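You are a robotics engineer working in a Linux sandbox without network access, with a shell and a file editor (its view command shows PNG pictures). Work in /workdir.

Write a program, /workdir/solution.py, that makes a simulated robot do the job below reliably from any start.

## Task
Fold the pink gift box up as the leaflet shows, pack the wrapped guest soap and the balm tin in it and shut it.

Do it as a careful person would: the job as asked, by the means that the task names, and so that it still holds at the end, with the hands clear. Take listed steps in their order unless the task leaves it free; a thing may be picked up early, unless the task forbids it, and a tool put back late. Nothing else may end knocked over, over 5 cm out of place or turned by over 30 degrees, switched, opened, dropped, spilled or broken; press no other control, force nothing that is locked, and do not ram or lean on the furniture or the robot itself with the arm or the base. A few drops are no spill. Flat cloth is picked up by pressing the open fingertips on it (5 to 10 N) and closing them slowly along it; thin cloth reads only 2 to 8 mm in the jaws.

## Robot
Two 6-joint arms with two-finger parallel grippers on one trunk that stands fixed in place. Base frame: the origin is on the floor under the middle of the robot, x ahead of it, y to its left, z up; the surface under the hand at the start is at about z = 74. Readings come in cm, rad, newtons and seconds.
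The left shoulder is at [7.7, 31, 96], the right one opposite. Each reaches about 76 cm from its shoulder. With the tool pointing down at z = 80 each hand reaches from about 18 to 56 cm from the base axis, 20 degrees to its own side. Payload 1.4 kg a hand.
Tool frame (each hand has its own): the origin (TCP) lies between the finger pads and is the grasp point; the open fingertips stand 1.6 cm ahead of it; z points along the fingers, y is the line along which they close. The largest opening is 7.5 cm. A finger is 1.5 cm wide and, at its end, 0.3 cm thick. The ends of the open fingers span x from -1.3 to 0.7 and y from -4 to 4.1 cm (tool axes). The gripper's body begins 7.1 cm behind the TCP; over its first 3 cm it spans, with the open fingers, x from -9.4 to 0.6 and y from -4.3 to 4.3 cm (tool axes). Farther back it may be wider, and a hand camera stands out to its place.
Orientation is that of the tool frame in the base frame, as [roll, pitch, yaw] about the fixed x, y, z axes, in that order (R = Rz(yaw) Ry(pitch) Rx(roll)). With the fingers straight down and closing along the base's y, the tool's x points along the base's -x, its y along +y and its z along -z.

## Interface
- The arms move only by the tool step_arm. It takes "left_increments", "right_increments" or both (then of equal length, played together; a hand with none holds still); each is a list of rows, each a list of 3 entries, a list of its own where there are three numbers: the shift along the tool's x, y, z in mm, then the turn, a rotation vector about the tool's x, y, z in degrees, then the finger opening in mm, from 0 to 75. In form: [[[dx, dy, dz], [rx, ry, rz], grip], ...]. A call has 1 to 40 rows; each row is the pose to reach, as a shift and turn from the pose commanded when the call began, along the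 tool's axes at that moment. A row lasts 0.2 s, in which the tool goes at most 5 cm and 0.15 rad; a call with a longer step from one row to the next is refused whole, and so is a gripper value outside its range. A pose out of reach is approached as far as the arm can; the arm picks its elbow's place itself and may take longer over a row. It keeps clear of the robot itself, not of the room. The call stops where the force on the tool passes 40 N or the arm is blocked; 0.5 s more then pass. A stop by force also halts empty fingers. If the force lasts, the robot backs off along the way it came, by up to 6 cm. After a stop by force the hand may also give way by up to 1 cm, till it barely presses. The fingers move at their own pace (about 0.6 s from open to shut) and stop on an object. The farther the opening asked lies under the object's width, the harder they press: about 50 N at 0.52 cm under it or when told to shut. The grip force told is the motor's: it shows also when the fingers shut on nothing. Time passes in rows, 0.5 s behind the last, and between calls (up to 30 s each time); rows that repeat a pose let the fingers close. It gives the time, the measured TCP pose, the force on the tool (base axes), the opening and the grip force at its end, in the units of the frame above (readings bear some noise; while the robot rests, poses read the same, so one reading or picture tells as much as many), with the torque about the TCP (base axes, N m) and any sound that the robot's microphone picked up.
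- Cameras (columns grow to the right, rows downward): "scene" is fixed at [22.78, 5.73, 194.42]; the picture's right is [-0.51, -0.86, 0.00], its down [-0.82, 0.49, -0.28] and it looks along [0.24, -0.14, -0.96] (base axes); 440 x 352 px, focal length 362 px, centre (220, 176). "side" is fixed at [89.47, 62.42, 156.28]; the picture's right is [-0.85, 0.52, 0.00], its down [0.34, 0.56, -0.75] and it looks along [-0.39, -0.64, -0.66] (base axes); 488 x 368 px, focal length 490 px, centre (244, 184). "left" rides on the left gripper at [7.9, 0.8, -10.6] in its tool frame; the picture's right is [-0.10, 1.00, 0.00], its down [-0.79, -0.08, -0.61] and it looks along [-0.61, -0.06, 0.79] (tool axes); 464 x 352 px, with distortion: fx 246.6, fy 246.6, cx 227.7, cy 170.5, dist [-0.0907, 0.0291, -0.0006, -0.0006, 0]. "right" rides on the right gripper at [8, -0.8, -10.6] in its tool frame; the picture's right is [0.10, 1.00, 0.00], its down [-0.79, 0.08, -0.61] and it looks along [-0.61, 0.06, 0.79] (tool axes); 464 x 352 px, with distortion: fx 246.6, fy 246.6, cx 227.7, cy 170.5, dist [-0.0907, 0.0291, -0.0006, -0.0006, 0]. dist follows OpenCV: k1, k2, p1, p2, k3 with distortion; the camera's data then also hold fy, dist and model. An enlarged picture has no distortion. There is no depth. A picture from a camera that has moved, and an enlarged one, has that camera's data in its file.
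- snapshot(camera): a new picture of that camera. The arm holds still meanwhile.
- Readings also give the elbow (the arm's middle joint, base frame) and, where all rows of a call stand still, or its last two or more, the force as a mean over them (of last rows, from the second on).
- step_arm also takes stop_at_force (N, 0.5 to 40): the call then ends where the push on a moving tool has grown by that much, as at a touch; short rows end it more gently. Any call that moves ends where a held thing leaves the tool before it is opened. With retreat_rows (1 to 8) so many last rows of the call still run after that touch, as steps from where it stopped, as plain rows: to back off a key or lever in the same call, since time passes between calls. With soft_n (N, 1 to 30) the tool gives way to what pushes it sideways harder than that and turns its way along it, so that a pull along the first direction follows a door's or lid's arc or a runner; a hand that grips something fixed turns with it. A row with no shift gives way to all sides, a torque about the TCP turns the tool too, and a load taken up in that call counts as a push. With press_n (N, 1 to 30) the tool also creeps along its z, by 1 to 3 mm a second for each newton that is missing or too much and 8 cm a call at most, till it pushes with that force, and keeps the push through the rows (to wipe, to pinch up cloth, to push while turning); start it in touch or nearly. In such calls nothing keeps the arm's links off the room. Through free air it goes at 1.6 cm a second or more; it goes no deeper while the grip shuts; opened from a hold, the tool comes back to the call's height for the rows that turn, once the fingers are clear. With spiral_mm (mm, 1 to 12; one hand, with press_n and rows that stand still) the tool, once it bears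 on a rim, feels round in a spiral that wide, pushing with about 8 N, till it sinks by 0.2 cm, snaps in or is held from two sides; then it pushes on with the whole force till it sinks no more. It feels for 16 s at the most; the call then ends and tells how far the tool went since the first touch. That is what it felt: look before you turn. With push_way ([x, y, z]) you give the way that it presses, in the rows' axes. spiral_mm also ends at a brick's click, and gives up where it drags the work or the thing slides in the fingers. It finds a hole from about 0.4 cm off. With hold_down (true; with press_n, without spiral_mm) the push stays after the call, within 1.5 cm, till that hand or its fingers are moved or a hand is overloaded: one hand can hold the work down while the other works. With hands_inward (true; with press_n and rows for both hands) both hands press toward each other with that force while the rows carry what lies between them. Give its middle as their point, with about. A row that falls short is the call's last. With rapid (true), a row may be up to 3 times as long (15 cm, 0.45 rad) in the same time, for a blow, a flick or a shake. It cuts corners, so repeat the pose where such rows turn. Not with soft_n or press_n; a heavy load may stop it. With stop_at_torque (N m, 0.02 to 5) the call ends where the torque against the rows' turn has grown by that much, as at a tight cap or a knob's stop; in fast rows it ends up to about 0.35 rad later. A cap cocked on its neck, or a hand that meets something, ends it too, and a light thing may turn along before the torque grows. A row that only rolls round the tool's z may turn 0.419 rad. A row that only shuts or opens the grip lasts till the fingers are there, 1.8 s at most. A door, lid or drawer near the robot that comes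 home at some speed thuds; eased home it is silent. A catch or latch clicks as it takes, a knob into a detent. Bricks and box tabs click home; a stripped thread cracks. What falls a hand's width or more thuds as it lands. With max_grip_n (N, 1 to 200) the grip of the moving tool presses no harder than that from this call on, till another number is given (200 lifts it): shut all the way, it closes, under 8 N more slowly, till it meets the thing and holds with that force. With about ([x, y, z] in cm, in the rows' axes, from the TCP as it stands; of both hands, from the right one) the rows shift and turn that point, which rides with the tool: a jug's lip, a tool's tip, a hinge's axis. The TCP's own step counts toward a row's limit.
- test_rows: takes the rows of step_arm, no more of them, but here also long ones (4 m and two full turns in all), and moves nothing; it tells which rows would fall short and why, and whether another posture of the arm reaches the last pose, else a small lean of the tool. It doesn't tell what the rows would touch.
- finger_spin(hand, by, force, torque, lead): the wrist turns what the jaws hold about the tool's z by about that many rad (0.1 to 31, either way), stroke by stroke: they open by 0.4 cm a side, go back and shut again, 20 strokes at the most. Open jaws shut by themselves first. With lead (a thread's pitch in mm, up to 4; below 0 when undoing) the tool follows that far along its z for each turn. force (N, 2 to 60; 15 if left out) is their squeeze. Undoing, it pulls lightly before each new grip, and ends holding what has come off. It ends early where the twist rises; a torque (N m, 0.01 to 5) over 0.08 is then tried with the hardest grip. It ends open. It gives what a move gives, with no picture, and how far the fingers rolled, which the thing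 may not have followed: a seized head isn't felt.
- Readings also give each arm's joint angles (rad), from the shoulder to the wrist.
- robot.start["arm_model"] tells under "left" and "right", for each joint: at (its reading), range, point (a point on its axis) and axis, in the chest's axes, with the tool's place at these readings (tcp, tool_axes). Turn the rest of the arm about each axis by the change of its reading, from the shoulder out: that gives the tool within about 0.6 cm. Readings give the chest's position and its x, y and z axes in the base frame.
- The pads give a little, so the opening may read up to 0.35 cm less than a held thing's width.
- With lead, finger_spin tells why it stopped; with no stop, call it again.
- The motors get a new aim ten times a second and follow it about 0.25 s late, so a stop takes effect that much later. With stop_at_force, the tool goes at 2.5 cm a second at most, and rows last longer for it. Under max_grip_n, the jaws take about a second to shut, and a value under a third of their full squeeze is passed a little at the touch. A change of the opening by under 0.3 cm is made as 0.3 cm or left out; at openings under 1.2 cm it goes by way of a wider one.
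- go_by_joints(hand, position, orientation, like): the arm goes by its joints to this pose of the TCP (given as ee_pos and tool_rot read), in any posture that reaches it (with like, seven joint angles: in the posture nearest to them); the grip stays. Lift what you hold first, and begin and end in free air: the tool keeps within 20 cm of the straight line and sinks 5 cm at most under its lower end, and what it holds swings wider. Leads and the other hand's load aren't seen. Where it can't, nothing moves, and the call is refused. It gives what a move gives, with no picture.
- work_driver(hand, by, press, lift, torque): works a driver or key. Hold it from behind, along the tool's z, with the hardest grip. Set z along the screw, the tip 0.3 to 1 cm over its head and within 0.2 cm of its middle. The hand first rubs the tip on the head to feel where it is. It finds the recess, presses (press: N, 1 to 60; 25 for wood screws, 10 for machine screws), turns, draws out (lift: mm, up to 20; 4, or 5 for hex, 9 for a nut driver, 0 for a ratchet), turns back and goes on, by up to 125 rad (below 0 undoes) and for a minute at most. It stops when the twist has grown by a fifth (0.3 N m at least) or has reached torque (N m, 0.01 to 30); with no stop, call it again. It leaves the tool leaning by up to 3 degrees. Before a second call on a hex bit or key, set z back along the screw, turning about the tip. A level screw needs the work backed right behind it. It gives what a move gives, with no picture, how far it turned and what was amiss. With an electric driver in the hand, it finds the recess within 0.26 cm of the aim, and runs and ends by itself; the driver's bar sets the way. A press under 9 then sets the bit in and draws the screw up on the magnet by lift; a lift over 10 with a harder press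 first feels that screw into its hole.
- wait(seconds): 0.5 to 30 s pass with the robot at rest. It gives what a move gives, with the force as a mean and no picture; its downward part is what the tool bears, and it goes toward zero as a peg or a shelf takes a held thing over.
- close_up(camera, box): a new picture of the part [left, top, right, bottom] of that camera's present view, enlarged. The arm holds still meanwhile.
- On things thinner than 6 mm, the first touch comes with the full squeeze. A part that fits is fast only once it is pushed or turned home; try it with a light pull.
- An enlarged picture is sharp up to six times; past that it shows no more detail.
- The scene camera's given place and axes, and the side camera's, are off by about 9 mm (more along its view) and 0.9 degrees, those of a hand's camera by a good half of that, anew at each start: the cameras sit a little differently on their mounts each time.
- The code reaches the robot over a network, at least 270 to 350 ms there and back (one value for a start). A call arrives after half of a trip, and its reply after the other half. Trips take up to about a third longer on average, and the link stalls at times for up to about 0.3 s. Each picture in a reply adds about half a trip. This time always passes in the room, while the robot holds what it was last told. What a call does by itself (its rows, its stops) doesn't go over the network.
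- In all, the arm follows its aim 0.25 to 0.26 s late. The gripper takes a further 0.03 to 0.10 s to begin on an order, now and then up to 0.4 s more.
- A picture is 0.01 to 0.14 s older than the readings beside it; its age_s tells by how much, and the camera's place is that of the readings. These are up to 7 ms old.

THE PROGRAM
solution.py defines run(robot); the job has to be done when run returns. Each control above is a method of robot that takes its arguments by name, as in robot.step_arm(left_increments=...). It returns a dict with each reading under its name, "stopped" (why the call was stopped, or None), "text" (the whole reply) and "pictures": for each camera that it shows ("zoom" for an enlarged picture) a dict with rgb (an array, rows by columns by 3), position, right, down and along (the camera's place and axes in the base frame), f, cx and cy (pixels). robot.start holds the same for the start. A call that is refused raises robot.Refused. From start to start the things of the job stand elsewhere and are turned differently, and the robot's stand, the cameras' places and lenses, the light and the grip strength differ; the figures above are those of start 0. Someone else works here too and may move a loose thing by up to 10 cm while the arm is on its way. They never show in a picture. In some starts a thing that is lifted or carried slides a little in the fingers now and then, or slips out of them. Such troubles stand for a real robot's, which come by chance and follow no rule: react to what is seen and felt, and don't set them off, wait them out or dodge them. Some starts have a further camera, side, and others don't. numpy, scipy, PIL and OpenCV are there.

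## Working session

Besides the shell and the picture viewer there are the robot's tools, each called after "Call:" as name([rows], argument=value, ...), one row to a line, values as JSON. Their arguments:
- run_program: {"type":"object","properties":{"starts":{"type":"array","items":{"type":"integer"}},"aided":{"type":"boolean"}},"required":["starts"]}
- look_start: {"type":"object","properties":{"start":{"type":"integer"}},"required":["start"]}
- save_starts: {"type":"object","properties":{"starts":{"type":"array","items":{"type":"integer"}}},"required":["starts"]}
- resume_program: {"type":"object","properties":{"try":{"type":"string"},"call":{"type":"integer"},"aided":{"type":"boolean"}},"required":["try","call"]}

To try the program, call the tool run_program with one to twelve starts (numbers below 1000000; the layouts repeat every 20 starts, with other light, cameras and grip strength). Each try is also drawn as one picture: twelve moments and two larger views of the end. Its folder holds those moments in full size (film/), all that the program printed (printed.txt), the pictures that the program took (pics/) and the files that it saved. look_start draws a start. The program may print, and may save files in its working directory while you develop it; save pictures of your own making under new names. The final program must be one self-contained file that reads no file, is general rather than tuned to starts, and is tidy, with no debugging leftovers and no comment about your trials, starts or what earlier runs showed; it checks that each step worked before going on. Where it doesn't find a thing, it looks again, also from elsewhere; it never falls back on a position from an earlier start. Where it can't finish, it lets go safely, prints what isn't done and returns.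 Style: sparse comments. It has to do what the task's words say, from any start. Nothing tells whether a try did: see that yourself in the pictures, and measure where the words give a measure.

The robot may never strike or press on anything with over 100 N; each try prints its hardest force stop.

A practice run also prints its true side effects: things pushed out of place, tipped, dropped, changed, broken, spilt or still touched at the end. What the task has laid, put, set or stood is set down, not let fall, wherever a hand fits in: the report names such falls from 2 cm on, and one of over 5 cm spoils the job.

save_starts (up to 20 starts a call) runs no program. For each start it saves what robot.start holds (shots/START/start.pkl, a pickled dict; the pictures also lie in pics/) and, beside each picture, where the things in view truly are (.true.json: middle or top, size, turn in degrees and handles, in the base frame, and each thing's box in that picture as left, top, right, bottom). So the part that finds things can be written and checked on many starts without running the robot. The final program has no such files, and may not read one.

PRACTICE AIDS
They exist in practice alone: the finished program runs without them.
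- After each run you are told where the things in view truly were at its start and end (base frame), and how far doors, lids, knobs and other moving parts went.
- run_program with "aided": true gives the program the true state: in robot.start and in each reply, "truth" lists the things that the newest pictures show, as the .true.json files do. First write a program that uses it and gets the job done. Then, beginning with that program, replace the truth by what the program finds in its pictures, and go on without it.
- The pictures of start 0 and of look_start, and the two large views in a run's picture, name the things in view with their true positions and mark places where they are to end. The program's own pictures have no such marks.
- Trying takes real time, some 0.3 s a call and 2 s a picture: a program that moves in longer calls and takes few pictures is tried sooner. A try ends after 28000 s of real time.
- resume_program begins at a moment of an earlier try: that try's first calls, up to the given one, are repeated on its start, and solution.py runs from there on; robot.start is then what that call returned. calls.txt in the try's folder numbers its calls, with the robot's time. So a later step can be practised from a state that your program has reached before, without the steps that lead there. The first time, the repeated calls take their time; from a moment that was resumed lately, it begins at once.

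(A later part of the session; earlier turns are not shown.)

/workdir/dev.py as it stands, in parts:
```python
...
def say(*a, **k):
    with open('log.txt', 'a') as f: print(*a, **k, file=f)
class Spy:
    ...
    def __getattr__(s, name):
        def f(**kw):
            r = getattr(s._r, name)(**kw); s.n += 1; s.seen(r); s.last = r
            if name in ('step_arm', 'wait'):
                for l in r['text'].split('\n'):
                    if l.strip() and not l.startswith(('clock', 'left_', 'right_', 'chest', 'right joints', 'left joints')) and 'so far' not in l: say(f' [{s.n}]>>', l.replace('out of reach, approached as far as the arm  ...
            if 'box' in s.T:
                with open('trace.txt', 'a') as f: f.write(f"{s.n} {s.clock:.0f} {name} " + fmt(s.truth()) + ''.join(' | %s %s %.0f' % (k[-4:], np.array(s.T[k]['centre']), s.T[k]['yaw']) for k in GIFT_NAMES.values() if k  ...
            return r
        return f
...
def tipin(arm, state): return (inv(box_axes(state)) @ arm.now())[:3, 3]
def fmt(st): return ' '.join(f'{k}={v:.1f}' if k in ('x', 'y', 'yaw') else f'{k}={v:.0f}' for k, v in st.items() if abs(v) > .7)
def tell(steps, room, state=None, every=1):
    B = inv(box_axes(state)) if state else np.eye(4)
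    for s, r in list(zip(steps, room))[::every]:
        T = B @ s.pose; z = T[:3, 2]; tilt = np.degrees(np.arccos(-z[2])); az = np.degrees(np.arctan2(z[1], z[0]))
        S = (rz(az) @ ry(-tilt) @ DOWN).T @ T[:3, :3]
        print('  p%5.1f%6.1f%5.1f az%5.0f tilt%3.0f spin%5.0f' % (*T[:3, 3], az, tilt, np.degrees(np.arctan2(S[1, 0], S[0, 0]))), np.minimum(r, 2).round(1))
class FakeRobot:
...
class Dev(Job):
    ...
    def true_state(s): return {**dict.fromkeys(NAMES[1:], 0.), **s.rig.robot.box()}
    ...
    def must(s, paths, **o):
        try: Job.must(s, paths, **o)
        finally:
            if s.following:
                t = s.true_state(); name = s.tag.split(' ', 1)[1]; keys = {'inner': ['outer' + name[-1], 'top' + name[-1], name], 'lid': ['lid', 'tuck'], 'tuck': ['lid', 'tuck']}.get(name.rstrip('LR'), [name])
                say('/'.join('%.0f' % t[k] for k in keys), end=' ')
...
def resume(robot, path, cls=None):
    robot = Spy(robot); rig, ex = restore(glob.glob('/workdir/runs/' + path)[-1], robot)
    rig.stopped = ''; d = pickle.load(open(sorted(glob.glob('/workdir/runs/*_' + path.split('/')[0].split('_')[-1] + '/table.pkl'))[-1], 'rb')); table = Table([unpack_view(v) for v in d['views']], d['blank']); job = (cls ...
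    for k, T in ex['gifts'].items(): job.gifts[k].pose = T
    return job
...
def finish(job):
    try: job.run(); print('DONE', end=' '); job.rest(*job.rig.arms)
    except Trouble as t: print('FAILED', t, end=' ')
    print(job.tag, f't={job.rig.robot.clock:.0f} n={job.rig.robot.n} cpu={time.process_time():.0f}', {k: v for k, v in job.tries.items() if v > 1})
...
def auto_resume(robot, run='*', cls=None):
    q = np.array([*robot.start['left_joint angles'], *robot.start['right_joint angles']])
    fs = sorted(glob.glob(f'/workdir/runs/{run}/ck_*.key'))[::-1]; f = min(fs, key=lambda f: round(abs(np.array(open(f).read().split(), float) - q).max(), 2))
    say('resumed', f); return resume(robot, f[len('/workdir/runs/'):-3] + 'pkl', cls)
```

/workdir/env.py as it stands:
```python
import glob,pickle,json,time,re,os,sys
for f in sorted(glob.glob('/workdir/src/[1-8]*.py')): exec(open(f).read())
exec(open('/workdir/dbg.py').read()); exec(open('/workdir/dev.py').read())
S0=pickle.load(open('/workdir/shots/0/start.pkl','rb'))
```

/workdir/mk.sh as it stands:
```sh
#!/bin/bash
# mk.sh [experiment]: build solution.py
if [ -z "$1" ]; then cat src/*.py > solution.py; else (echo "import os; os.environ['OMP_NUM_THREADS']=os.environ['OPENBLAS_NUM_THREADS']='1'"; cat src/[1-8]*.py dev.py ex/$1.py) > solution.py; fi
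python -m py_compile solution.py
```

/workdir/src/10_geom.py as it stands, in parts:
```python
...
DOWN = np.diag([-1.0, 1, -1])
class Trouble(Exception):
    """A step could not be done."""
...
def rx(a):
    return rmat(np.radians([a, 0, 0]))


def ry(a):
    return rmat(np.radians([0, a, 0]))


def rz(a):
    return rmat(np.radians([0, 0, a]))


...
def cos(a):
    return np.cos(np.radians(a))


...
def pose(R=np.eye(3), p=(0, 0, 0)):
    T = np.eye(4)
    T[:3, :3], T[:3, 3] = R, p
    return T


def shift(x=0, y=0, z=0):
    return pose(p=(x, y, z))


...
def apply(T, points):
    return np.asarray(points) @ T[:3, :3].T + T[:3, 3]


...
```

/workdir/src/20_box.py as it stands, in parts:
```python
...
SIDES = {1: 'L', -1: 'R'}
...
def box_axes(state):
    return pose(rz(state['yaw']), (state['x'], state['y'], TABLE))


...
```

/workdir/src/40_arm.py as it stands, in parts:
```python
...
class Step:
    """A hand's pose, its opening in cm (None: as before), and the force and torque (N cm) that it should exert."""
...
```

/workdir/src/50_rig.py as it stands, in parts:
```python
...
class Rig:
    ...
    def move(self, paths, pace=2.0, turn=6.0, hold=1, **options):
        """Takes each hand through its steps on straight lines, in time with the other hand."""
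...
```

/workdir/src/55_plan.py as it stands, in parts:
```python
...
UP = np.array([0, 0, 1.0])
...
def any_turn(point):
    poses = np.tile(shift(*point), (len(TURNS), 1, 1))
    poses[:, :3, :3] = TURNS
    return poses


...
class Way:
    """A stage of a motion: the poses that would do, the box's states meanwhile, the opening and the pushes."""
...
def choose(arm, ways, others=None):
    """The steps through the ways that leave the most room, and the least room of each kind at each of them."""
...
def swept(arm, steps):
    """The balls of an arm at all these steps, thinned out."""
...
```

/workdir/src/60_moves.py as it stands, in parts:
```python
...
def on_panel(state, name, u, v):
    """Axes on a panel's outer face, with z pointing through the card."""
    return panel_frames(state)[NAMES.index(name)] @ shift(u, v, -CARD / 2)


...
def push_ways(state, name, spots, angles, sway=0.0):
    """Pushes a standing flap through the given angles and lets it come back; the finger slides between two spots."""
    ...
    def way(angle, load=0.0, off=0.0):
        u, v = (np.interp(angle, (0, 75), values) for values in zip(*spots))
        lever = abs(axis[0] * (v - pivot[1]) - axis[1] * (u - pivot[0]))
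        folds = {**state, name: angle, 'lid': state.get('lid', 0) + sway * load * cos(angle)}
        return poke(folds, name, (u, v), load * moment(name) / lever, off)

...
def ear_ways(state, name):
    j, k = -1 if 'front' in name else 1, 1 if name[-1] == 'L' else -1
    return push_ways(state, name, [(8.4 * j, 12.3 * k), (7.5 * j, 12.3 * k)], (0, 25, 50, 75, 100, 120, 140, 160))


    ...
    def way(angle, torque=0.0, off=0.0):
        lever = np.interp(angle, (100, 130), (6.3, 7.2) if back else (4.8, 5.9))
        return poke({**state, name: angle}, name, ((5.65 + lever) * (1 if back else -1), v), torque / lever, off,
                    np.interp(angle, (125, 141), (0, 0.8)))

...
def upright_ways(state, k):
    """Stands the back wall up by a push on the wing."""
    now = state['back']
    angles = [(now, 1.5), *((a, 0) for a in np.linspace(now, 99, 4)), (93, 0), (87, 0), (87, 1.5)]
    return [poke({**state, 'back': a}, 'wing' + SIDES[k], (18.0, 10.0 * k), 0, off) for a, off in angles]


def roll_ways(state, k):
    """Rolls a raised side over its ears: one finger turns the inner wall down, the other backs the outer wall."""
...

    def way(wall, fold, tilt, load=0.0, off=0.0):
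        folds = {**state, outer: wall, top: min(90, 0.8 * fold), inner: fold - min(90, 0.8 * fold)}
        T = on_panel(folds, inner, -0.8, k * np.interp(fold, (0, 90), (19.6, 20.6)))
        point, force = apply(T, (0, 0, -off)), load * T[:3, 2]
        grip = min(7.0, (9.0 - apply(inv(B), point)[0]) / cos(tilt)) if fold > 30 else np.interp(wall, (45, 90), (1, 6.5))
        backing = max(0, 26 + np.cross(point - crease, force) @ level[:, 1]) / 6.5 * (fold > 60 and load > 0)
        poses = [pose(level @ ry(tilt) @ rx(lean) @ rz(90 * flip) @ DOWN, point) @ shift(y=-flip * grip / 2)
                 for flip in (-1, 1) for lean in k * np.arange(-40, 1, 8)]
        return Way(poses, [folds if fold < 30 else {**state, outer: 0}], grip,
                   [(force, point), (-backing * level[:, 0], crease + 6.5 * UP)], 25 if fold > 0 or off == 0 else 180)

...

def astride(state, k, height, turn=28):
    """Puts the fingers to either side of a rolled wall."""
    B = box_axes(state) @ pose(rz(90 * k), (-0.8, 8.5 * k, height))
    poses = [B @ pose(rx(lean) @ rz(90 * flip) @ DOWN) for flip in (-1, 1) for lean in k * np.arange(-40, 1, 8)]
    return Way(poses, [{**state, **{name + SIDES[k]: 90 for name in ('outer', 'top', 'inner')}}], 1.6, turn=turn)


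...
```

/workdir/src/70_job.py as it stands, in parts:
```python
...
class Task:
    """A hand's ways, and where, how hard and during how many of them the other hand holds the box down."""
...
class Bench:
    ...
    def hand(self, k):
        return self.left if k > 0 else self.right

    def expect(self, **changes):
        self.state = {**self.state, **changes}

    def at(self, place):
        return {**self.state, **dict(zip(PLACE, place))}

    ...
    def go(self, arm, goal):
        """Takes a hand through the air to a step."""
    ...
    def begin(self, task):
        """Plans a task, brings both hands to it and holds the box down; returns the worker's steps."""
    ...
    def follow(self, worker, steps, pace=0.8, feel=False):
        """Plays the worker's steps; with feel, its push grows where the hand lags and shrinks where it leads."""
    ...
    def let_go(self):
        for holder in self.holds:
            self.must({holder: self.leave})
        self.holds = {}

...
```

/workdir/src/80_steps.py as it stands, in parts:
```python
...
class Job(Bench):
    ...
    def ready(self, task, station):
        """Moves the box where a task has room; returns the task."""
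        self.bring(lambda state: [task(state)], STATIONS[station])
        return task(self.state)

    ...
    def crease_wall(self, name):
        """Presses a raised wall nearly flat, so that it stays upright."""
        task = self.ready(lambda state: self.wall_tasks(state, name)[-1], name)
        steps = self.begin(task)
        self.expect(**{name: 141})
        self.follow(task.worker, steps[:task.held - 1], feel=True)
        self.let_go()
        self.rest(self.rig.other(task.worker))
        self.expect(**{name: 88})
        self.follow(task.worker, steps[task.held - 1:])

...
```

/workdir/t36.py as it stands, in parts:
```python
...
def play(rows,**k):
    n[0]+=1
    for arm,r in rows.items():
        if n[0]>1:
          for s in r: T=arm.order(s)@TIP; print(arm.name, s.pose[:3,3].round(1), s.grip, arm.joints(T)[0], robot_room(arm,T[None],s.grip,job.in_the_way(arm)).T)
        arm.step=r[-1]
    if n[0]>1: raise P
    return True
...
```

View /workdir/runs/077_start0/film.png

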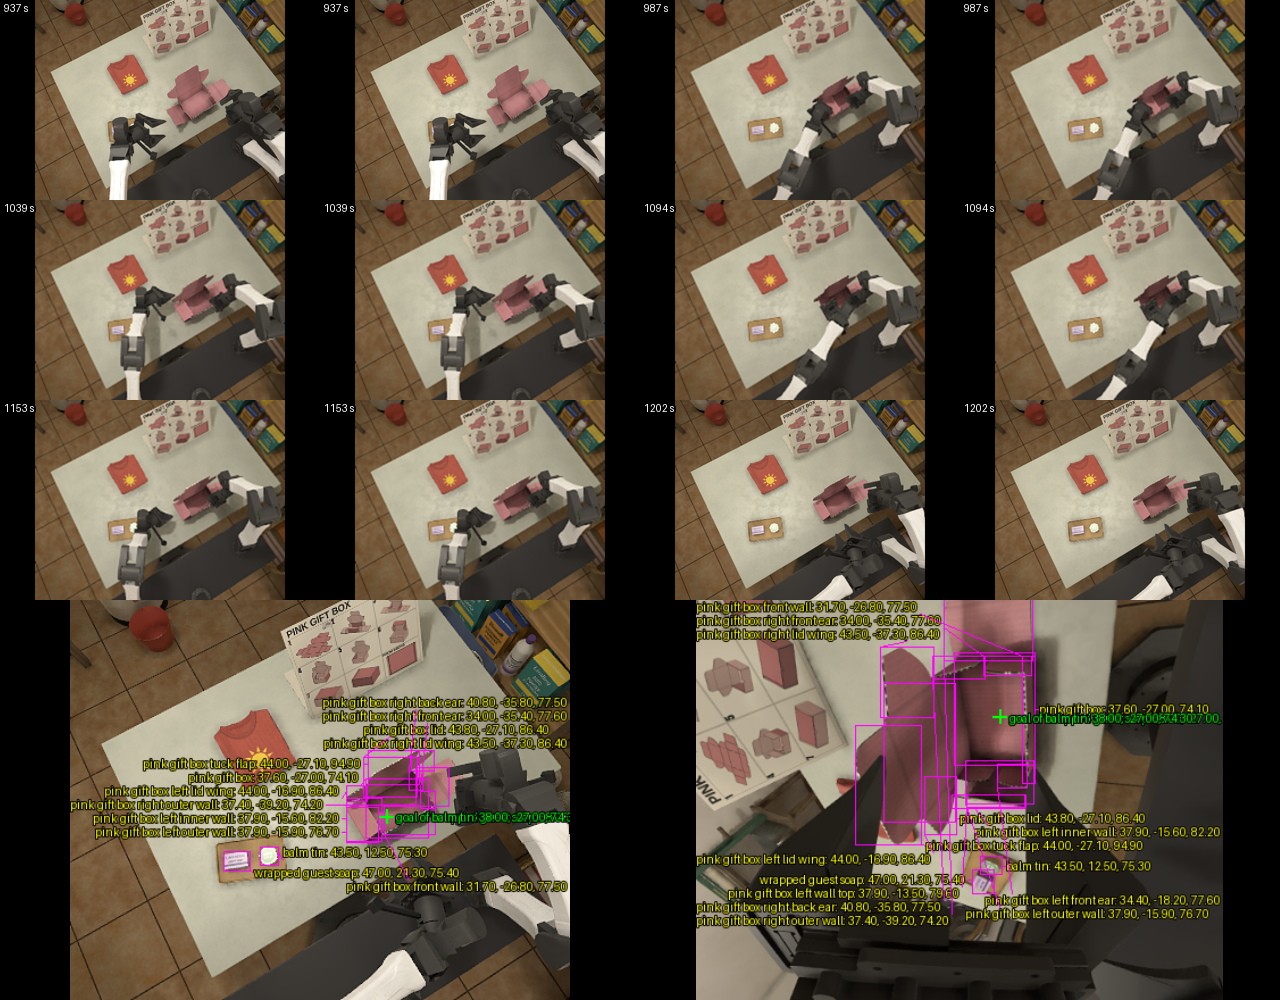

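```bash
cd /workdir && sed -n '33,42p' runs/077_start0/trace.txt | cut -d'|' -f1 | sed 's/back earR=[0-9]* //; s/front earR=[0-9]* //' | cut -c1-170; for r in 059 060 061 062; do echo == $r; cat runs/${r}_*/printed.txt | cut -c1-170 | head -40; done; ls ex | tr '\n' ' '
```

```text
459 1003 step_arm x=37.3 y=-26.3 yaw=0.7 back=85 front=91 outerL=90 back earL=90 front earL=90 lid=2 topL=65 innerL=115 wingL=1 tuck=1 
460 1005 step_arm x=37.3 y=-26.3 yaw=0.9 back=85 front=91 outerL=90 back earL=90 front earL=90 lid=2 topL=65 innerL=115 wingL=1 tuck=1 
461 1007 step_arm x=37.3 y=-26.3 yaw=0.9 back=85 front=91 outerL=90 back earL=90 front earL=90 lid=2 topL=65 innerL=115 wingL=1 tuck=1 
462 1009 step_arm x=37.3 y=-26.3 yaw=1.1 back=85 front=91 outerL=90 back earL=90 front earL=90 lid=2 topL=64 innerL=116 wingL=1 tuck=1 
463 1012 step_arm x=37.3 y=-26.3 yaw=1.0 back=85 front=92 outerL=76 back earL=87 front earL=89 topL=41 innerL=69 wingL=1 tuck=1 
464 1015 step_arm x=37.3 y=-26.3 yaw=1.0 back=85 front=85 outerL=63 back earL=85 front earL=85 topL=42 innerL=70 wingL=1 tuck=1 
465 1020 step_arm x=37.3 y=-26.3 yaw=1.0 back=85 front=85 outerL=63 back earL=85 front earL=85 topL=42 innerL=69 wingL=1 tuck=1 
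466 1021 step_arm x=37.3 y=-26.3 yaw=1.0 back=85 front=85 outerL=63 back earL=85 front earL=85 topL=42 innerL=69 wingL=1 tuck=1 
467 1022 step_arm x=37.3 y=-26.3 yaw=1.0 back=85 front=85 outerL=63 back earL=85 front earL=85 topL=42 innerL=69 wingL=1 tuck=1 
468 1026 step_arm x=37.3 y=-26.3 yaw=1.0 back=85 front=85 outerL=51 back earL=85 front earL=85 topL=41 innerL=69 wingL=1 tuck=1 
== 059
in 89.8 69.5 108.7 w2.64 f0 [0.12 8.14 2.73]
grip 0.00 90.0 69.9 110.2 w0.84 f58 [-0.02  8.28  2.48]
grip 0.80 90.0 69.9 110.2 w0.84 f58 [-0.02  8.28  2.48]
grip 0.00 90.0 69.9 110.2 w0.84 f58 [-0.02  8.28  2.48]
grip 0.88 89.8 77.2 102.8 w0.96 f1 [-0.52  8.89  0.85]
grip 0.00 90.0 77.2 103.1 w0.86 f31 [-0.54  8.76  0.98]
grip 0.95 89.7 78.6 101.7 w0.95 f1 [-0.54  8.8   0.87]
grip 0.00 90.0 78.3 102.1 w0.84 f56 [-0.57  8.72  0.96]
grip 1.02 89.7 79.4 100.2 w1.06 f1 [-0.67  8.8   0.56]
open 89.7 79.4 99.9 w2.64 f0 [-0.34  8.51  1.64]
## checkpoint s3 call 348 t=840
== 060

=>  
  p  0.0   8.3  7.2 az  -61 tilt 12 spin   84 [0.9 2.  2.  2. ]
 [355]>> heard: click, click
press 3 89.6 81.6 97.7 [-0.03  8.39  7.05]
press 6 89.6 81.6 97.7 [-0.13  8.33  7.03]
press 10 89.7 81.6 97.7 [-0.26  8.35  6.91]
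press 18 89.6 87.6 92.7 [-0.32  8.56  6.65]
press 28 89.6 90.5 89.9 [-0.56  8.92  5.96]
off 89.6 89.5 89.9 [0.05 8.56 9.2 ]

=>  back=88 innerL=90 topL=90
## checkpoint s4 call 360 t=868
room [0.8 2.9 2.  0.5] hold [0.8 1.5 1.1 0.7]
0.1 0.1 0.1 0.1 0.5 1.9 2.5 0.6(-0.2,1.0,-0.2) 0.6 0.6 0.6 0.6 0.6 0.9 1.9 1.9 2.2(-0.0,-0.6,-0.6) 9(0.2,-0.7,-0.2) 35 56 77 90 72 45 45 
=>  back earR=84 outerR=45 innerR=2 topR=9 front earR=84
## checkpoint s5 call 392 t=929
== 061
room [0.7 1.6 2.  0.1] hold [2.1 3.9 1.4 2.6]
45/8/2.3 69/9/2.3 90/16/7 90/44/13 90/69/12 90/94/10 90/99/24 90/99/38 90/99/52 90/95/66 90/80/88 {90/72/109 w0.86 z3.2}{90/79/101 w0.96 z2.4}{90/79/101 w0.86 z2.4} [414]
{90/80/100 w0.96 z2.4}{90/80/100 w0.86 z2.4}{90/80/99 w1.08 z2.3}
=>  x=40.2 y=-21.0 back=89 front=91 back earR=90 outerR=90 innerR=99 topR=80 front earR=90
## checkpoint s6 call 418 t=990
{90/80/99 w0.00 z7.1}{90/80/99 w0.00 z7.0}{90/81/99 w0.00 z6.7}{90/83/96 w0.00 z6.5}False

=>  innerR=96 topR=83
## checkpoint s7 call 425 t=1010
room [1.2 3.9 2.  1.3] hold [2.3 3.7 1.1 0.7]
 [428]>> the right forearm leant on something, up to 8 N
 [429]>> the right forearm leant on something, up to 7 N
1.1/1.5 39/1.7 59/1.7 75/1.7 102/1.7 124/0.8 146/-1.1 169/-1.0 172/-7 152/-3.2 126/-2.3 112/-1.7 97/-1.5 
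=>  lid=-2 wingL=97
room [1.5 2.8 2.  0.8] hold [1.  2.2 0.8 0.3]
 [455]>> stopped in row 12 (left hand): the arm was blocked (hand on something outside)
 [456]>> stopped in row 7 (left hand): the arm was blocked (hand on something outside)
Traceback (most recent call last):
  File "solution.py", line 1457, in run
    job.work(w,wing_ways(job.state,k),floor_spots((-2,0),(-4*k,-1*k)),feel=True); job.see()
    ~~~~~~~~^^^^^^^^^^^^^^^^^^^^^^^^^^^^^^^^^^^^^^^^^^^^^^^^^^^^^^^^^^^^^^^^^^^^
  File "solution.py", line 1305, in work
    self.follow(worker, self.begin(worker, ways, spots), pace, feel)
    ~~~~~~~~~~~^^^^^^^^^^^^^^^^^^^^^^^^^^^^^^^^^^^^^^^^^^^^^^^^^^^^^
  File "solution.py", line 1291, in follow
    raise Trouble('a move was cut short')
<run_path>.Trouble: a move was cut short
== 062
Traceback (most recent call last):
  File "solution.py", line 1457, in run
    job.work(w,wing_ways(job.state,k),k*np.array([-5,-2.5,0]),feel=True); job.see()
    ~~~~~~~~^^^^^^^^^^^^^^^^^^^^^^^^^^^^^^^^^^^^^^^^^^^^^^^^^^^^^^^^^^^^
  File "solution.py", line 1309, in work
    self.follow(worker, self.begin(worker, ways, spots), pace, feel)
                        ~~~~~~~~~~^^^^^^^^^^^^^^^^^^^^^
  File "solution.py", line 1271, in begin
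    steps, hold, room = self.plan(worker, ways, spots, held, force)
                        ~~~~~~~~~^^^^^^^^^^^^^^^^^^^^^^^^^^^^^^^^^^
  File "solution.py", line 1261, in plan
    steps, room = choose(worker, ways)
                  ~~~~~~^^^^^^^^^^^^^^
  File "solution.py", line 888, in choose
    poses, room = way.poses[keep], rooms(arm, way.poses[keep], way.grip, way.states, others, force=way.force)
                                   ~~~~~^^^^^^^^^^^^^^^^^^^^^^^^^^^^^^^^^^^^^^^^^^^^^^^^^^^^^^^^^^^^^^^^^^^^^
  File "solution.py", line 851, in rooms
    room = robot_room(arm, arm.told(poses, force, 0 * UP), grip, others)
  File "solution.py", line 837, in robot_room
    centres, radii = arm.balls(poses, grip)
                     ~~~~~~~~~^^^^^^^^^^^^^
  File "solution.py", line 485, in balls
    elbow = self.shoulder + self.offset * toward(np.pi / 2) + self.upper * toward(slope[:, 0])
                                          ~~~~~~^^^^^^^^^^^
  File "solution.py", line 483, in toward
    return np.c_[np.sin(angle) * np.cos(swing), np.sin(angle) * np.sin(swing), np.cos(angle)]
           ~~~~~^^^^^^^^^^^^^^^^^^^^^^^^^^^^^^^^^^^^^^^^^^^^^^^^^^^^^^^^^^^^^^^^^^^^^^^^^^^^^
ValueError: all the input array dimensions except for the concatenation axis must match exactly, but along dimension 0, the array at index 0 has size 445 and the array at
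e1.py e10.py e11.py e12.py e13.py e14.py e15.py e16.py e17.py e18.py e19.py e2.py e20.py e21.py e22.py e23.py e24.py e25.py e26.py e27.py e28.py e29.py e3.py e30.py e31.py e32.py e33.py e4.py e5.py e6.py e7.py e8.py e9.py full.py go.py 
```

```bash
cd /workdir && cat > t37.py <<'E'
exec(open('/workdir/env.py').read())
os.makedirs('/tmp/mock',exist_ok=True); os.chdir('/tmp/mock')
job=resume(FakeRobot(S0),'073_start0/ck_0426.pkl')
for place in [(37.2,-26.2,1.7),(38,-21,0),(40,-15,0),(36,-10,0)]:
  for k in 1,-1:
    s={**job.at(place),'front':90,'back':90}
    w=job.hand(k); o=job.hand(-k)
    steps,room=choose(w,roll_ways(s,k))
    print(place,k); tell(steps[-1:],room[-1:],s)
    s2={**s,**{n+SIDES[k]:90 for n in('outer','top','inner')}}
    B=box_axes(s2)
    poses=np.concatenate([any_turn(apply(B,(u,8.3*k,7.3))) for u in(-4.5,-3,3,4.5)])
    st,room=choose(o,[Way(poses,[s2],0,[(-20*UP,None)])],swept(w,steps[-1:]))
    tell(st,room,s)
E
python t37.py
```

```text
(37.2, -26.2, 1.7) 1
  p -0.8   8.5  2.7 az   -0 tilt 40 spin   -0 [1.  1.1 2.  0.6]
  p  3.0   8.3  7.3 az   58 tilt 72 spin   78 [ 0.6  1.8  0.  -0.4]
(37.2, -26.2, 1.7) -1
  p -0.8  -8.5  2.7 az    0 tilt 32 spin    0 [1.9 1.5 2.  0.8]
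  p -4.5  -8.3  7.3 az  -32 tilt 72 spin   24 [-2.2 -1.1 -0.7  1.2]
(38, -21, 0) 1
  p -0.8   8.5  2.7 az   -0 tilt 24 spin   -0 [1.5 2.  2.  0.9]
  p -4.5   8.3  7.3 az   75 tilt 60 spin  111 [ 0.3  1.  -0.4  0.5]
(38, -21, 0) -1
  p -0.8  -8.5  2.7 az    0 tilt 32 spin    0 [1.9 1.7 2.  0.8]
  p -4.5  -8.3  7.3 az  -30 tilt 60 spin   60 [-1.4 -0.5 -1.   2. ]
(40, -15, 0) 1
  p -0.8   8.5  2.7 az   -0 tilt 24 spin   -0 [2.  2.  2.  0.9]
  p -4.5   8.3  7.3 az  -30 tilt 60 spin -102 [ 0.3  0.6 -0.3  2. ]
(40, -15, 0) -1
  p -0.8  -8.5  2.7 az    0 tilt 32 spin    0 [2.  2.  2.  0.8]
  p  3.0  -8.3  7.3 az -105 tilt 72 spin  -33 [-1.   2.   0.4 -0.9]
(36, -10, 0) 1
  p -0.8   8.5  2.7 az   -0 tilt 24 spin   -0 [2.  1.2 2.  0.9]
  p  4.5   8.3  7.3 az  120 tilt 60 spin   66 [ 0.7  2.   0.8 -0.6]
(36, -10, 0) -1
  p -0.8  -8.5  2.7 az    0 tilt 32 spin    0 [2.  0.9 2.  0.8]
  p  3.0  -8.3  7.3 az -108 tilt 48 spin  -72 [ 0.   2.   0.2 -0.7]
```

```bash
cd /workdir && ls runs/077_start0/ runs/077_start0/pics | head -60; cat mont.py | head -30
```

```text
runs/077_start0/:
calls.txt
ck_0471.key
ck_0471.pkl
ck_0513.key
ck_0513.pkl
ck_0554.key
ck_0554.pkl
film
film.png
log.txt
obs_0471.pkl
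obs_0513.pkl
obs_0554.pkl
pics
printed.txt
solution.py
trace.txt

runs/077_start0/pics:
478_right.json
478_right.png
522_zoom.json
522_zoom.png
523_left.json
523_left.png
524_right.json
524_right.png
566_zoom.json
566_zoom.png
567_left.json
567_left.png
568_right.json
568_right.png
608_zoom.json
608_zoom.png
609_left.json
609_left.png
610_right.json
610_right.png
import sys,glob,cv2,numpy as np,os
def mont(files,out='v/a.png',cols=4,w=440):
    ims=[]
    for f in files:
        im=cv2.imread(f); h=int(w*0.78)
        k=min(w/im.shape[1],h/im.shape[0]); im=cv2.resize(im,None,fx=k,fy=k,interpolation=cv2.INTER_CUBIC if k>1 else cv2.INTER_AREA)
        t=np.zeros((h,w,3),np.uint8); t[:im.shape[0],:im.shape[1]]=im[:h,:w]
        cv2.putText(t,os.path.basename(f)[:-4],(3,14),0,.5,(0,255,255),1); ims.append(t)
    while len(ims)%cols: ims.append(ims[0]*0)
    cv2.imwrite(out,np.vstack([np.hstack(ims[i:i+cols]) for i in range(0,len(ims),cols)]))
if __name__=='__main__':
    run=sys.argv[1]
    run=sorted(glob.glob('runs/*'))[-1] if run=='-' else sorted(glob.glob(f'runs/{run}*'))[-1]
    fs=[f for f in sorted(glob.glob(run+'/pics/*.png')) if not os.path.basename(f).startswith('000')]
    sel=sys.argv[2] if len(sys.argv)>2 else ':'
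    fs=eval(f'fs[{sel}]') if ':' in sel else [fs[int(i)] for i in sel.split(',')]
    mont(fs,cols=int(sys.argv[3]) if len(sys.argv)>3 else 4,w=int(sys.argv[4]) if len(sys.argv)>4 else 400); print(run,len(fs))
```

```bash
cd /workdir && cat > ex/e34.py <<'E'
class X(Dev):
    def note(s, w, tag):
        t = s.true_state(); say('%s: %.1f/%.1f/%.1f b%.1f f%.1f be%.0f fe%.0f w%.2f gf%.0f' % (tag, t['outerL'], t['topL'], t['innerL'], t['back'], t['front'], t['back earL'], t['front earL'], w.width, s.rig.robot.last[w.name + '_gripper_force']), tipin(w, t)); return t['topL']
    def roll_side(self, name):
        k, first = 1, True
        def task(state):
            before = upright_ways({**state, 'front': 90}, k) if first else []
            return Task(self.hand(k), before + roll_ways({**state, 'front': 90, 'back': 90}, k), -k * np.array([2, 4, 6]), force=14)
        task = self.ready(task, 'sides')
        w, steps = task.worker, self.begin(task)
        count = len(upright_ways(self.state, k)) - 1
        self.follow(w, steps[:count], 0.6)
        self.expect(front=90, back=90)
        self.go(w, steps[count])
        steps = steps[count + 1:]
        self.expect(**{part + name[-1]: 90 for part in ('outer', 'top', 'inner', 'front ear', 'back ear')})
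        say()
        for st in steps:
            self.follow(w, [st], 0.6); self.note(w, '| want %s g%.1f' % ((inv(box_axes(self.state)) @ st.pose)[:3, 3].round(1), st.grip))
        T = steps[-1].pose; P = self.rig.play
        P({w: [Step(T, 0)] * 5}); self.note(w, 'shut'); w0 = w.width
        for slack in .06, .16:
            P({w: [Step(T, w0 + slack, -2 * UP)] * 7}); self.note(w, 'ease %.2f' % slack)
            P({w: [Step(T, 0)] * 5}); self.note(w, 'shut')
        for slack in .06, .16:
            self.rig.move({w: [Step(shift(z=2.5) @ T, 1.5)]}); self.note(w, 'up')
            P({w: [Step(shift(z=2.5) @ T, 0)] * 5}); self.note(w, 'shut')
            P({w: [Step(shift(z=2.5) @ T, w0 + slack)] * 5}); self.note(w, 'ease %.2f' % slack)
            for z in 1.5, .5, -.5, -1.5:
                self.rig.move({w: [Step(shift(z=z) @ T, w0 + slack, -3 * UP)]}, pace=.5); top = self.note(w, ' slide')
            if top > 75: break
        raise Trouble('stop')
    def back_off(s): raise SystemExit
def run(robot):
    try: finish(auto_resume(robot, cls=X))
    except SystemExit: pass
E
./mk.sh e34
```

```text
(no output)
```

Call:
resume_program(try="073_start0", call=426, aided=true)

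```text
start 0: the program ran to its end; ended at 1028 s after 47 calls; force stops 0; side effects: gift box front is still touched; gift box left side is still touched; gift box left inner is still touched; picture: runs/078_start0/film.png
truly, at the start (base frame, cm): pink gift box middle [34.4, -16.0, 74.1], turned -79.0 degrees; wrapped guest soap middle [47.0, 21.3, 75.4], turned -112.0 degrees; pink gift box inside top [34.8, -15.9, 74.3], turned -79.0 degrees; balm tin middle [43.5, 12.5, 75.3], turned -112.0 degrees; pink gift box back wall middle [43.3, -14.3, 74.1], turned to -0.0 degrees (shut 90.0, open 0.0); pink gift box front wall middle [25.5, -17.7, 74.1], turned to 0.0 degrees (shut 90.0, open 0.0); pink gift box right outer wall middle [36.7, -28.0, 74.1], turned to -0.0 degrees (shut 90.0, open 0.0); pink gift box right back ear middle [45.2, -25.1, 74.1], turned to 0.0 degrees (shut 90.0, open 0.0); pink gift box left outer wall middle [32.1, -3.9, 74.1], turned to -0.0 degrees (shut 90.0, open 0.0); pink gift box left back ear middle [41.1, -3.5, 74.1], turned to 0.0 degrees (shut 90.0, open 0.0); pink gift box right front ear middle [27.7, -28.5, 74.1], turned to -0.0 degrees (shut 90.0, open 0.0); pink gift box right wall top middle [37.4, -31.7, 74.1], turned to 0.0 degrees (shut 90.0, open 0.0); pink gift box left front ear middle [23.6, -6.8, 74.1], turned to -0.0 degrees (shut 90.0, open 0.0); pink gift box lid middle [52.0, -12.6, 74.1], turned to -0.0 degrees (shut 90.0, open 0.0); pink gift box left wall top middle [31.4, -0.3, 74.1], turned to 0.0 degrees (shut 90.0, open 0.0); pink gift box right inner wall middle [38.1, -35.3, 74.1], turned to 0.0 degrees (shut 90.0, open 0.0)
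truly, at the end (base frame, cm): pink gift box middle [37.1, -26.3, 74.1], turned -88.0 degrees; wrapped guest soap middle [47.0, 21.3, 75.4], turned -112.0 degrees; pink gift box inside top [37.5, -26.3, 74.3], turned -88.0 degrees; balm tin middle [43.5, 12.5, 75.3], turned -112.0 degrees; pink gift box left front ear middle [33.8, -17.9, 77.4], turned to 89.9 degrees (shut 90.0, open 0.0); pink gift box left inner wall middle [36.9, -18.2, 77.9], turned to 118.8 degrees (shut 90.0, open 0.0); pink gift box left outer wall middle [36.9, -17.5, 77.6], turned to 90.3 degrees (shut 90.0, open 0.0); pink gift box left wall top middle [36.9, -17.8, 81.1], turned to 59.3 degrees (shut 90.0, open 0.0); pink gift box right front ear middle [34.3, -34.9, 77.4], turned to 88.7 degrees (shut 90.0, open 0.0); pink gift box left back ear middle [40.3, -17.7, 77.7], turned to 89.9 degrees (shut 90.0, open 0.0); pink gift box front wall middle [31.5, -26.4, 77.5], turned to 91.3 degrees (shut 90.0, open 0.0); pink gift box right back ear middle [40.9, -35.0, 77.7], turned to 82.9 degrees (shut 90.0, open 0.0); pink gift box right outer wall middle [37.5, -38.5, 74.2], turned to 0.2 degrees (shut 90.0, open 0.0); pink gift box back wall middle [43.1, -26.1, 77.5], turned to 84.1 degrees (shut 90.0, open 0.0); pink gift box right wall top middle [37.6, -42.2, 74.2], turned to 0.2 degrees (shut 90.0, open 0.0); pink gift box left lid wing middle [43.6, -15.9, 86.4], turned to 1.2 degrees (shut 90.0, open 0.0)
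truly, parts that move: pink gift box back wall turns from 90 (shut) to 0 (open) degrees: -0 at the start, -0 to 88.7 on the way, 84.1 at the end; pink gift box front wall turns from 90 (shut) to 0 (open) degrees: 0 at the start, 0 to 92.4 on the way, 91.3 at the end; pink gift box right outer wall turns from 90 (shut) to 0 (open) degrees: -0 at the start, -0 to 0.3 on the way, 0.2 at the end; pink gift box right back ear turns from 90 (shut) to 0 (open) degrees: 0 at the start, 0 to 82.9 on the way, 82.9 at the end; pink gift box left outer wall turns from 90 (shut) to 0 (open) degrees: -0 at the start, -0 to 90.4 on the way, 90.3 at the end; pink gift box left back ear turns from 90 (shut) to 0 (open) degrees: 0 at the start, 0 to 90 on the way, 89.9 at the end; pink gift box right front ear turns from 90 (shut) to 0 (open) degrees: -0 at the start, -0 to 88.7 on the way, 88.7 at the end; pink gift box right wall top turns from 90 (shut) to 0 (open) degrees: 0 at the start, 0 to 0.2 on the way, 0.2 at the end
Trying again, as stop
```

```bash
cd /workdir && cat runs/078_start0/log.txt | cut -c1-200
```

```text
resumed /workdir/runs/073_start0/ck_0426.key
# roll_side innerL room [0.4 0.5 2.  0.3] [0.4 3.3 0.4 1.1] 45/3/1 44/3/1 43/3/1 43/3/1 43/3/1 43/3/1 43/3/1 
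43/3/1 | want [-0.8 16.8  7.2] g1.0: 43.0/3.2/1.3 b88.4 f92.4 be84 fe88 w0.99 gf0 [-0.86 16.85  6.77]
69/3/1 | want [-0.8 13.8  8.5] g3.8: 69.1/3.4/1.4 b86.6 f92.4 be87 fe89 w3.75 gf0 [-0.59 13.47  8.81]
90/8/5 | want [-0.8  9.8  8.1] g6.5: 90.3/7.8/4.9 b86.5 f92.4 be90 fe90 w6.54 gf0 [-0.94  9.41  8.52]
90/41/12 | want [-0.8  7.4  8. ] g5.5: 90.4/40.9/12.1 b86.5 f92.3 be90 fe90 w5.43 gf0 [-1.01  7.79  6.94]
90/66/20 | want [-0.8  6.7  7. ] g5.9: 90.3/65.5/19.5 b86.5 f92.3 be90 fe90 w5.73 gf0 [-1.05  7.52  5.83]
90/68/24 | want [-0.8  6.4  5.7] g5.7: 90.0/68.1/24.2 b86.5 f92.3 be90 fe90 w5.73 gf0 [-0.8   6.65  5.91]
90/67/51 | want [-0.8  6.6  4.8] g4.9: 90.1/67.0/51.0 b86.5 f91.3 be90 fe90 w4.89 gf0 [-0.89  6.67  4.85]
90/68/68 | want [-0.8  7.   3.9] g4.0: 90.1/67.5/67.8 b86.5 f91.3 be90 fe90 w4.05 gf0 [-0.95  6.93  4.16]
90/68/81 | want [-0.8  7.4  3.3] g3.1: 90.0/67.6/81.2 b86.5 f91.2 be90 fe90 w3.15 gf0 [-0.85  7.34  3.83]
90/67/96 | want [-0.8  7.8  2.9] g2.3: 90.1/67.2/96.1 b86.5 f91.3 be90 fe90 w2.19 gf2 [-0.82  7.79  3.31]
90/66/103 | want [-0.8  8.5  2.7] g1.6: 89.9/66.5/103.4 b86.5 f91.3 be90 fe90 w1.71 gf1 [-0.58  8.2   3.13]
shut: 90.1/66.7/113.3 b85.6 f91.3 be90 fe90 w0.84 gf50 [-0.62  8.51  3.12]
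ease 0.06: 90.2/64.2/115.6 b85.6 f91.3 be90 fe90 w0.84 gf48 [-0.86  8.51  2.64]
shut: 90.2/64.1/115.7 b85.6 f91.3 be90 fe90 w0.84 gf47 [-0.87  8.47  2.68]
ease 0.16: 90.2/64.5/115.3 b84.8 f91.3 be90 fe90 w0.90 gf19 [-0.9   8.45  2.54]
shut: 90.2/63.7/116.1 b84.7 f91.3 be90 fe90 w0.84 gf46 [-0.86  8.44  2.58]
up: 89.7/58.8/111.8 b84.7 f91.3 be90 fe90 w1.50 gf1 [-0.95  8.26  3.94]
shut: 90.3/63.0/116.8 b84.4 f91.3 be90 fe90 w0.84 gf50 [-0.8   8.51  4.  ]
ease 0.06: 90.3/59.4/119.1 b84.3 f91.3 be90 fe90 w0.93 gf3 [-0.83  8.47  4.49]
 slide: 90.3/59.5/119.1 b84.3 f91.3 be90 fe90 w0.93 gf3 [-0.8   8.56  4.3 ]
 slide: 90.4/59.9/119.1 b84.3 f91.3 be90 fe90 w0.93 gf2 [-0.75  8.55  3.94]
 slide: 90.3/61.1/118.5 b84.3 f91.3 be90 fe90 w0.93 gf2 [-0.66  8.53  2.94]
 slide: 90.3/61.4/118.2 b84.3 f91.3 be90 fe90 w0.93 gf2 [-0.57  8.55  2.27]
up: 89.7/57.5/112.7 b84.3 f91.3 be90 fe90 w1.53 gf1 [-0.62  8.25  3.99]
shut: 90.3/62.1/117.6 b84.2 f91.3 be90 fe90 w0.84 gf49 [-0.65  8.51  4.  ]
ease 0.16: 90.2/59.1/117.7 b84.1 f91.3 be90 fe90 w1.17 gf6 [-0.54  8.56  4.22]
 slide: 90.3/59.2/118.5 b84.1 f91.3 be90 fe90 w1.02 gf1 [-0.8   8.49  3.76]
 slide: 90.3/59.2/118.6 b84.1 f91.3 be90 fe90 w1.02 gf0 [-0.84  8.46  3.39]
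 slide: 90.3/59.3/118.9 b84.1 f91.3 be90 fe90 w1.02 gf1 [-0.79  8.49  2.44]
 slide: 90.3/59.3/118.8 b84.1 f91.3 be90 fe90 w1.05 gf1 [-0.77  8.43  2.34]
```

```bash
cd /workdir && for s in 0 6 8; do grep -A1 -E '^# (fold_ear|crease_wall)' runs/073_start$s/log.txt | grep -v '^--' | sed 's/room \[[^]]*\] \[[^]]*\]//' | cut -c1-170; echo; done
```

```text
# crease_wall back  47 64 78 91 105 117 130 138 142 147 150 151 139 114 93 88 88 
  => back=88 beL=-17 beR=-17 y=-15.3 [n171 t384]
# crease_wall front  46 60 75 92 102 114 126 136 140 142 144 133 91 84 84 84 
  => front=84 feL=-3 feR=-3 x=40.6 y=-21.8 [n255 t573]
# fold_ear front earL carry [ 38. -21.   0.] 
  => back=77 x=38.5 y=-21.0 yaw=-1.5 [n269 t610]
# fold_ear back earL  -5 18 30 50 72 99 116 136 160 130 112 99 83 
  => back=71 beL=83 [n324 t713]
# fold_ear front earR  6 25 52 82 104 124 145 170 138 117 104 89 
  => front=68 feR=89 [n348 t770]
# fold_ear back earR  -6 10 34 41 69 104 122 136 159 138 117 101 83 
  => back=64 beR=83 [n373 t824]

# crease_wall back  44 61 76 90 104 116 127 138 143 147 150 150 139 107 88 88 88 
  => back=88 beL=-16 beR=-16 y=-10.9 yaw=-92.4 [n136 t299]
# crease_wall front  45 60 75 93 103 114 127 137 142 145 145 137 103 85 85 85 
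  => front=85 feL=-7 feR=-7 x=45.4 y=-15.8 yaw=-65.5 [n215 t488]
# fold_ear front earL carry [ 38. -21.   0.] 
  => back=78 x=38.6 y=-20.5 yaw=-0.5 [n228 t524]
# fold_ear back earL  -4 16 33 49 74 99 118 137 162 132 111 95 84 
  => back=71 beL=84 [n279 t633]
# fold_ear front earR  3 12 16 44 69 103 123 142 170 137 116 102 88 
  => front=69 feR=88 [n307 t699]
# fold_ear back earR  -4 13 37 45 74 101 118 135 158 133 114 98 82 
  => back=65 beR=82 [n334 t759]

# crease_wall back  44 60 76 91 104 116 128 138 143 147 150 151 139 110 89 89 89 
  => back=89 beL=-18 beR=-18 y=-10.0 [n160 t373]
# crease_wall front drag [ 41. -13. -62.] 
  => back=75 x=40.3 y=-12.8 yaw=-74.1 [n210 t502]
# fold_ear front earL carry [ 38. -21.   0.] 
  => x=38.5 y=-20.6 yaw=0.1 [n266 t644]
# fold_ear front earL  23 32 58 76 100 124 144 170 143 120 103 88 
  => front=74 feL=88 [n317 t750]
# fold_ear back earL carry [ 38. -21.   0.] 
  => front=84 x=39.2 y=-21.2 yaw=0.4 [n331 t788]
# fold_ear front earR  -1 21 47 75 106 126 148 170 142 120 104 88 
  => front=74 feR=88 [n381 t893]
# fold_ear back earR  -9 6 34 45 76 102 121 136 158 134 115 100 82 
  => back=65 beR=82 [n406 t947]
```

```bash
cd /workdir && python - <<'E'
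p='src/60_moves.py'; s=open(p).read()
a=s.index('    def way(wall, fold, tilt, load=0.0, off=0.0):'); b=s.index('def astride(')
s=s[:a]+'''    def way(wall, fold, load=0.0, off=0.0):
        tilt = min(62, np.interp(fold, (10, 45, 70, 95, 115, 135, 150), (62, 55, 40, 25, 12, 4, 0)) + 90 - wall)
        folds = {**state, outer: wall, top: min(90, 0.8 * fold), inner: fold - min(90, 0.8 * fold)}
        T = on_panel(folds, inner, -0.8, k * np.interp(fold, (0, 90), (19.6, 20.6)))
        point, force, inward = apply(T, (0, 0, -off)), load * T[:3, 2], on_panel(folds, outer, 0, 0)[:3, 2]
        grip = min(7.0, ((point - crease) @ inward + 0.2 + off) / cos(tilt + wall - 90))
        grip = grip if fold > 30 else np.interp(wall, (45, 90), (1, 6.5))
        backing = max(0, 26 + np.cross(point - crease, force) @ level[:, 1]) / 6.5 * (fold > 60 and load > 0)
        poses = [pose(level @ ry(tilt) @ rx(lean) @ rz(90 * flip) @ DOWN, point) @ shift(y=-flip * grip / 2)
                 for flip in (-1, 1) for lean in k * np.arange(-40, 1, 8)]
        return Way(poses, [folds if fold < 30 else {**state, outer: 0, top: 0, inner: 0}], grip,
                   [(force, point), (backing * inward, crease + 6.5 * np.cross(level[:, 1], inward))], 25)

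    now, begun = state[outer], state[top] + state[inner]
    ways = [way(now, begun, 0, 1.8), way(now, begun), way((now + 90) / 2, begun + 1, 1), way(90, begun + 7, 2.5)]
    ways += [way(90, fold, 4.2) for fold in (45, 70, 95, 115, 135, 150, 162) if fold > begun + 15]
    return ways + [astride(state, k, 3.0, 8)]


'''+s[b:]
s=s.replace("(0, 25, 50, 75, 100, 120, 140, 160))","(0, 25, 50, 75, 100, 120, 140, *((163,) if j < 0 else (158, 175))))")
s=s.replace('''    j, k = -1 if 'front' in name else 1, 1 if name[-1] == 'L' else -1
    return push_ways(state, name, [(8.4 * j, 12.3 * k), (7.5 * j, 12.3 * k)], (0, 25, 50, 75, 100, 120, 140, *((163,) if j < 0 else (158, 175))))''','''    j, k = -1 if 'front' in name else 1, 1 if name[-1] == 'L' else -1
    angles = [0, 25, 50, 75, 100, 120, 140] + ([163] if j < 0 else [158, 175])
    return push_ways(state, name, [(8.4 * j, 12.3 * k), (7.5 * j, 12.3 * k)], angles)''')
open(p,'w').write(s)
p='src/80_steps.py'; s=open(p).read()
a=s.index('        T = steps[-1].pose\n        for slack'); b=s.index('        self.let_go()\n\n    def lock_side')
s=s[:a]+'''        T = steps[-1].pose
        for _ in range(2):
            self.rig.play({worker: [Step(T, 1.5)] * 3 + [Step(T, 0)] * 9}, max_grip_n=8)
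            self.rig.move({worker: [Step(shift(z=-0.6) @ T, 0, -7 * UP), Step(shift(z=-0.6) @ T)]}, hold=2)
        self.rig.play({worker: [Step(T, 2.8)] * 3}, max_grip_n=200)
        self.must({worker: [Step(shift(z=6.5) @ T)]})
'''+s[b:]
open(p,'w').write(s)
p='dev.py'; s=open(p).read()
s=s.replace("""if k in s.T) + '\\n')""","""if k in s.T) + ''.join(' | %s w%.2f g%.0f %s' % (a, r[a + '_width'], r[a + '_gripper_force'], np.array(r[a + '_ee_pos']).round(1)) for a in ('left', 'right')) + '\\n')""")
open(p,'w').write(s)
E
ls runs/073_start0/*.key | tr '\n' ' '; grep -n "fold_ear" runs/073_start0/log.txt | cut -c1-40; ./mk.sh go; python mock.py 077_start0/ck_0471.pkl 2500 | head -4| cut -c1-200;  cat > t38.py <<'E'
exec(open('/workdir/env.py').read())
os.makedirs('/tmp/mock',exist_ok=True); os.chdir('/tmp/mock')
job=resume(FakeRobot(S0),'077_start0/ck_0471.pkl')
s={**job.state,'front':90,'back':90}; print(fmt(s))
steps,room=choose(job.left,roll_ways(s,1)); tell(steps,room,s); print([round(x.grip,1) for x in steps]); print([x.force.round(1) for x in steps])
E
python t38.py
```

```text
runs/073_start0/ck_0043.key runs/073_start0/ck_0056.key runs/073_start0/ck_0069.key runs/073_start0/ck_0083.key runs/073_start0/ck_0097.key runs/073_start0/ck_0137.key runs/073_start0/ck_0171.key runs/073_start0/ck_0186.key runs/073_start0/ck_0224.key runs/073_start0/ck_0255.key runs/073_start0/ck_0269.key runs/073_start0/ck_0296.key runs/073_start0/ck_0324.key runs/073_start0/ck_0348.key runs/073_start0/ck_0373.key runs/073_start0/ck_0387.key runs/073_start0/ck_0426.key runs/073_start0/ck_0471.key runs/073_start0/ck_0507.key runs/073_start0/ck_0521.key runs/073_start0/ck_0562.key 20:# fold_ear front earL carry [ 38. -21
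24:# fold_ear back earL room [1.4 3.  1.
26:# fold_ear front earR room [1.4 1.4 2
28:# fold_ear back earR room [0.8 3.6 2.
front=90 back=90 tuck=1 front earL=85 back earL=85 wingL=1 outerL=51 topL=41 innerL=69 front earR=89 back earR=83 x=36.3 y=-27.0
  p -0.8  11.2  6.3 az  -61 tilt 57 spin  -73 [2.  1.4 2.  2. ]
  p -0.8  10.1  5.3 az  -61 tilt 57 spin  -73 [2.  1.4 2.  2. ]
  p -0.8   8.3  5.4 az  -51 tilt 41 spin  -59 [2.  1.2 2.  1.4]
  p -0.8   6.6  4.7 az  -17 tilt 34 spin  -21 [1.3 0.8 2.  2. ]
  p -0.8   7.0  3.9 az   -5 tilt 40 spin   -6 [1.  0.6 2.  1.1]
  p -0.8   7.4  3.3 az   -0 tilt 40 spin   -0 [0.5 0.6 2.  0.8]
  p -0.8   7.8  2.9 az   -0 tilt 40 spin   -0 [0.7 0.6 2.  0.7]
  p -0.8   8.5  3.0 az   -0 tilt 40 spin   -0 [1.  0.9 2.  0.8]
[7.0, np.float64(5.2), np.float64(5.2), np.float64(4.9), np.float64(4.0), np.float64(3.2), np.float64(2.4), 1.6]
[array([0., 0., 0.]), array([0., 0., 0.]), array([-0. , -3.4,  0.2]), array([-0. , -2.2, -2.2]), array([-0. , -1.1, -3. ]), array([-0. , -1.3, -2.1]), array([-0. , -1.4, -1.3]), array([0., 0., 0.])]Traceback (most recent call last):
  File "/workdir/mock.py", line 21, in <module>
    finish(job); print(open('log.txt').read()[-int(sys.argv[2]) if len(sys.argv)>2 else -1500:])
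    ~~~~~~^^^^^
  File "<string>", line 137, in finish
  File "<string>", line 65, in run
  File "<string>", line 118, in roll_side
  File "<string>", line 110, in begin
  File "<string>", line 228, in begin
  File "<string>", line 77, in gather
  File "<string>", line 52, in go
  File "<string>", line 58, in play
  File "<string>", line 20, in f
  File "<string>", line 20, in <genexpr>
KeyError: 'left_gripper_force'
```

```bash
cd /workdir && sed -i "s/r\[a + '_width'\], r\[a + '_gripper_force'\], np.array(r\[a + '_ee_pos'\])/r.get(a + '_width', 0), r.get(a + '_gripper_force', 0), np.array(r.get(a + '_ee_pos', [0]))/" dev.py && ./mk.sh go && python mock.py 077_start0/ck_0471.pkl 2500 | head -2| cut -c1-200
```

```text
DONE None t=245 n=761 cpu=32 {('roll_side', 'innerL'): 2}
# roll_side innerL room [0.5 0.6 2.  0.7] [0.5 3.3 0.5 1. ] 51/41/69 51/41/69 51/41/69 51/41/69 51/41/69 51/41/69 51/41/69 90/90/90 90/90/90 90/90/90 90/90/90 90/90/90 90/90/90 90/90/90 
```

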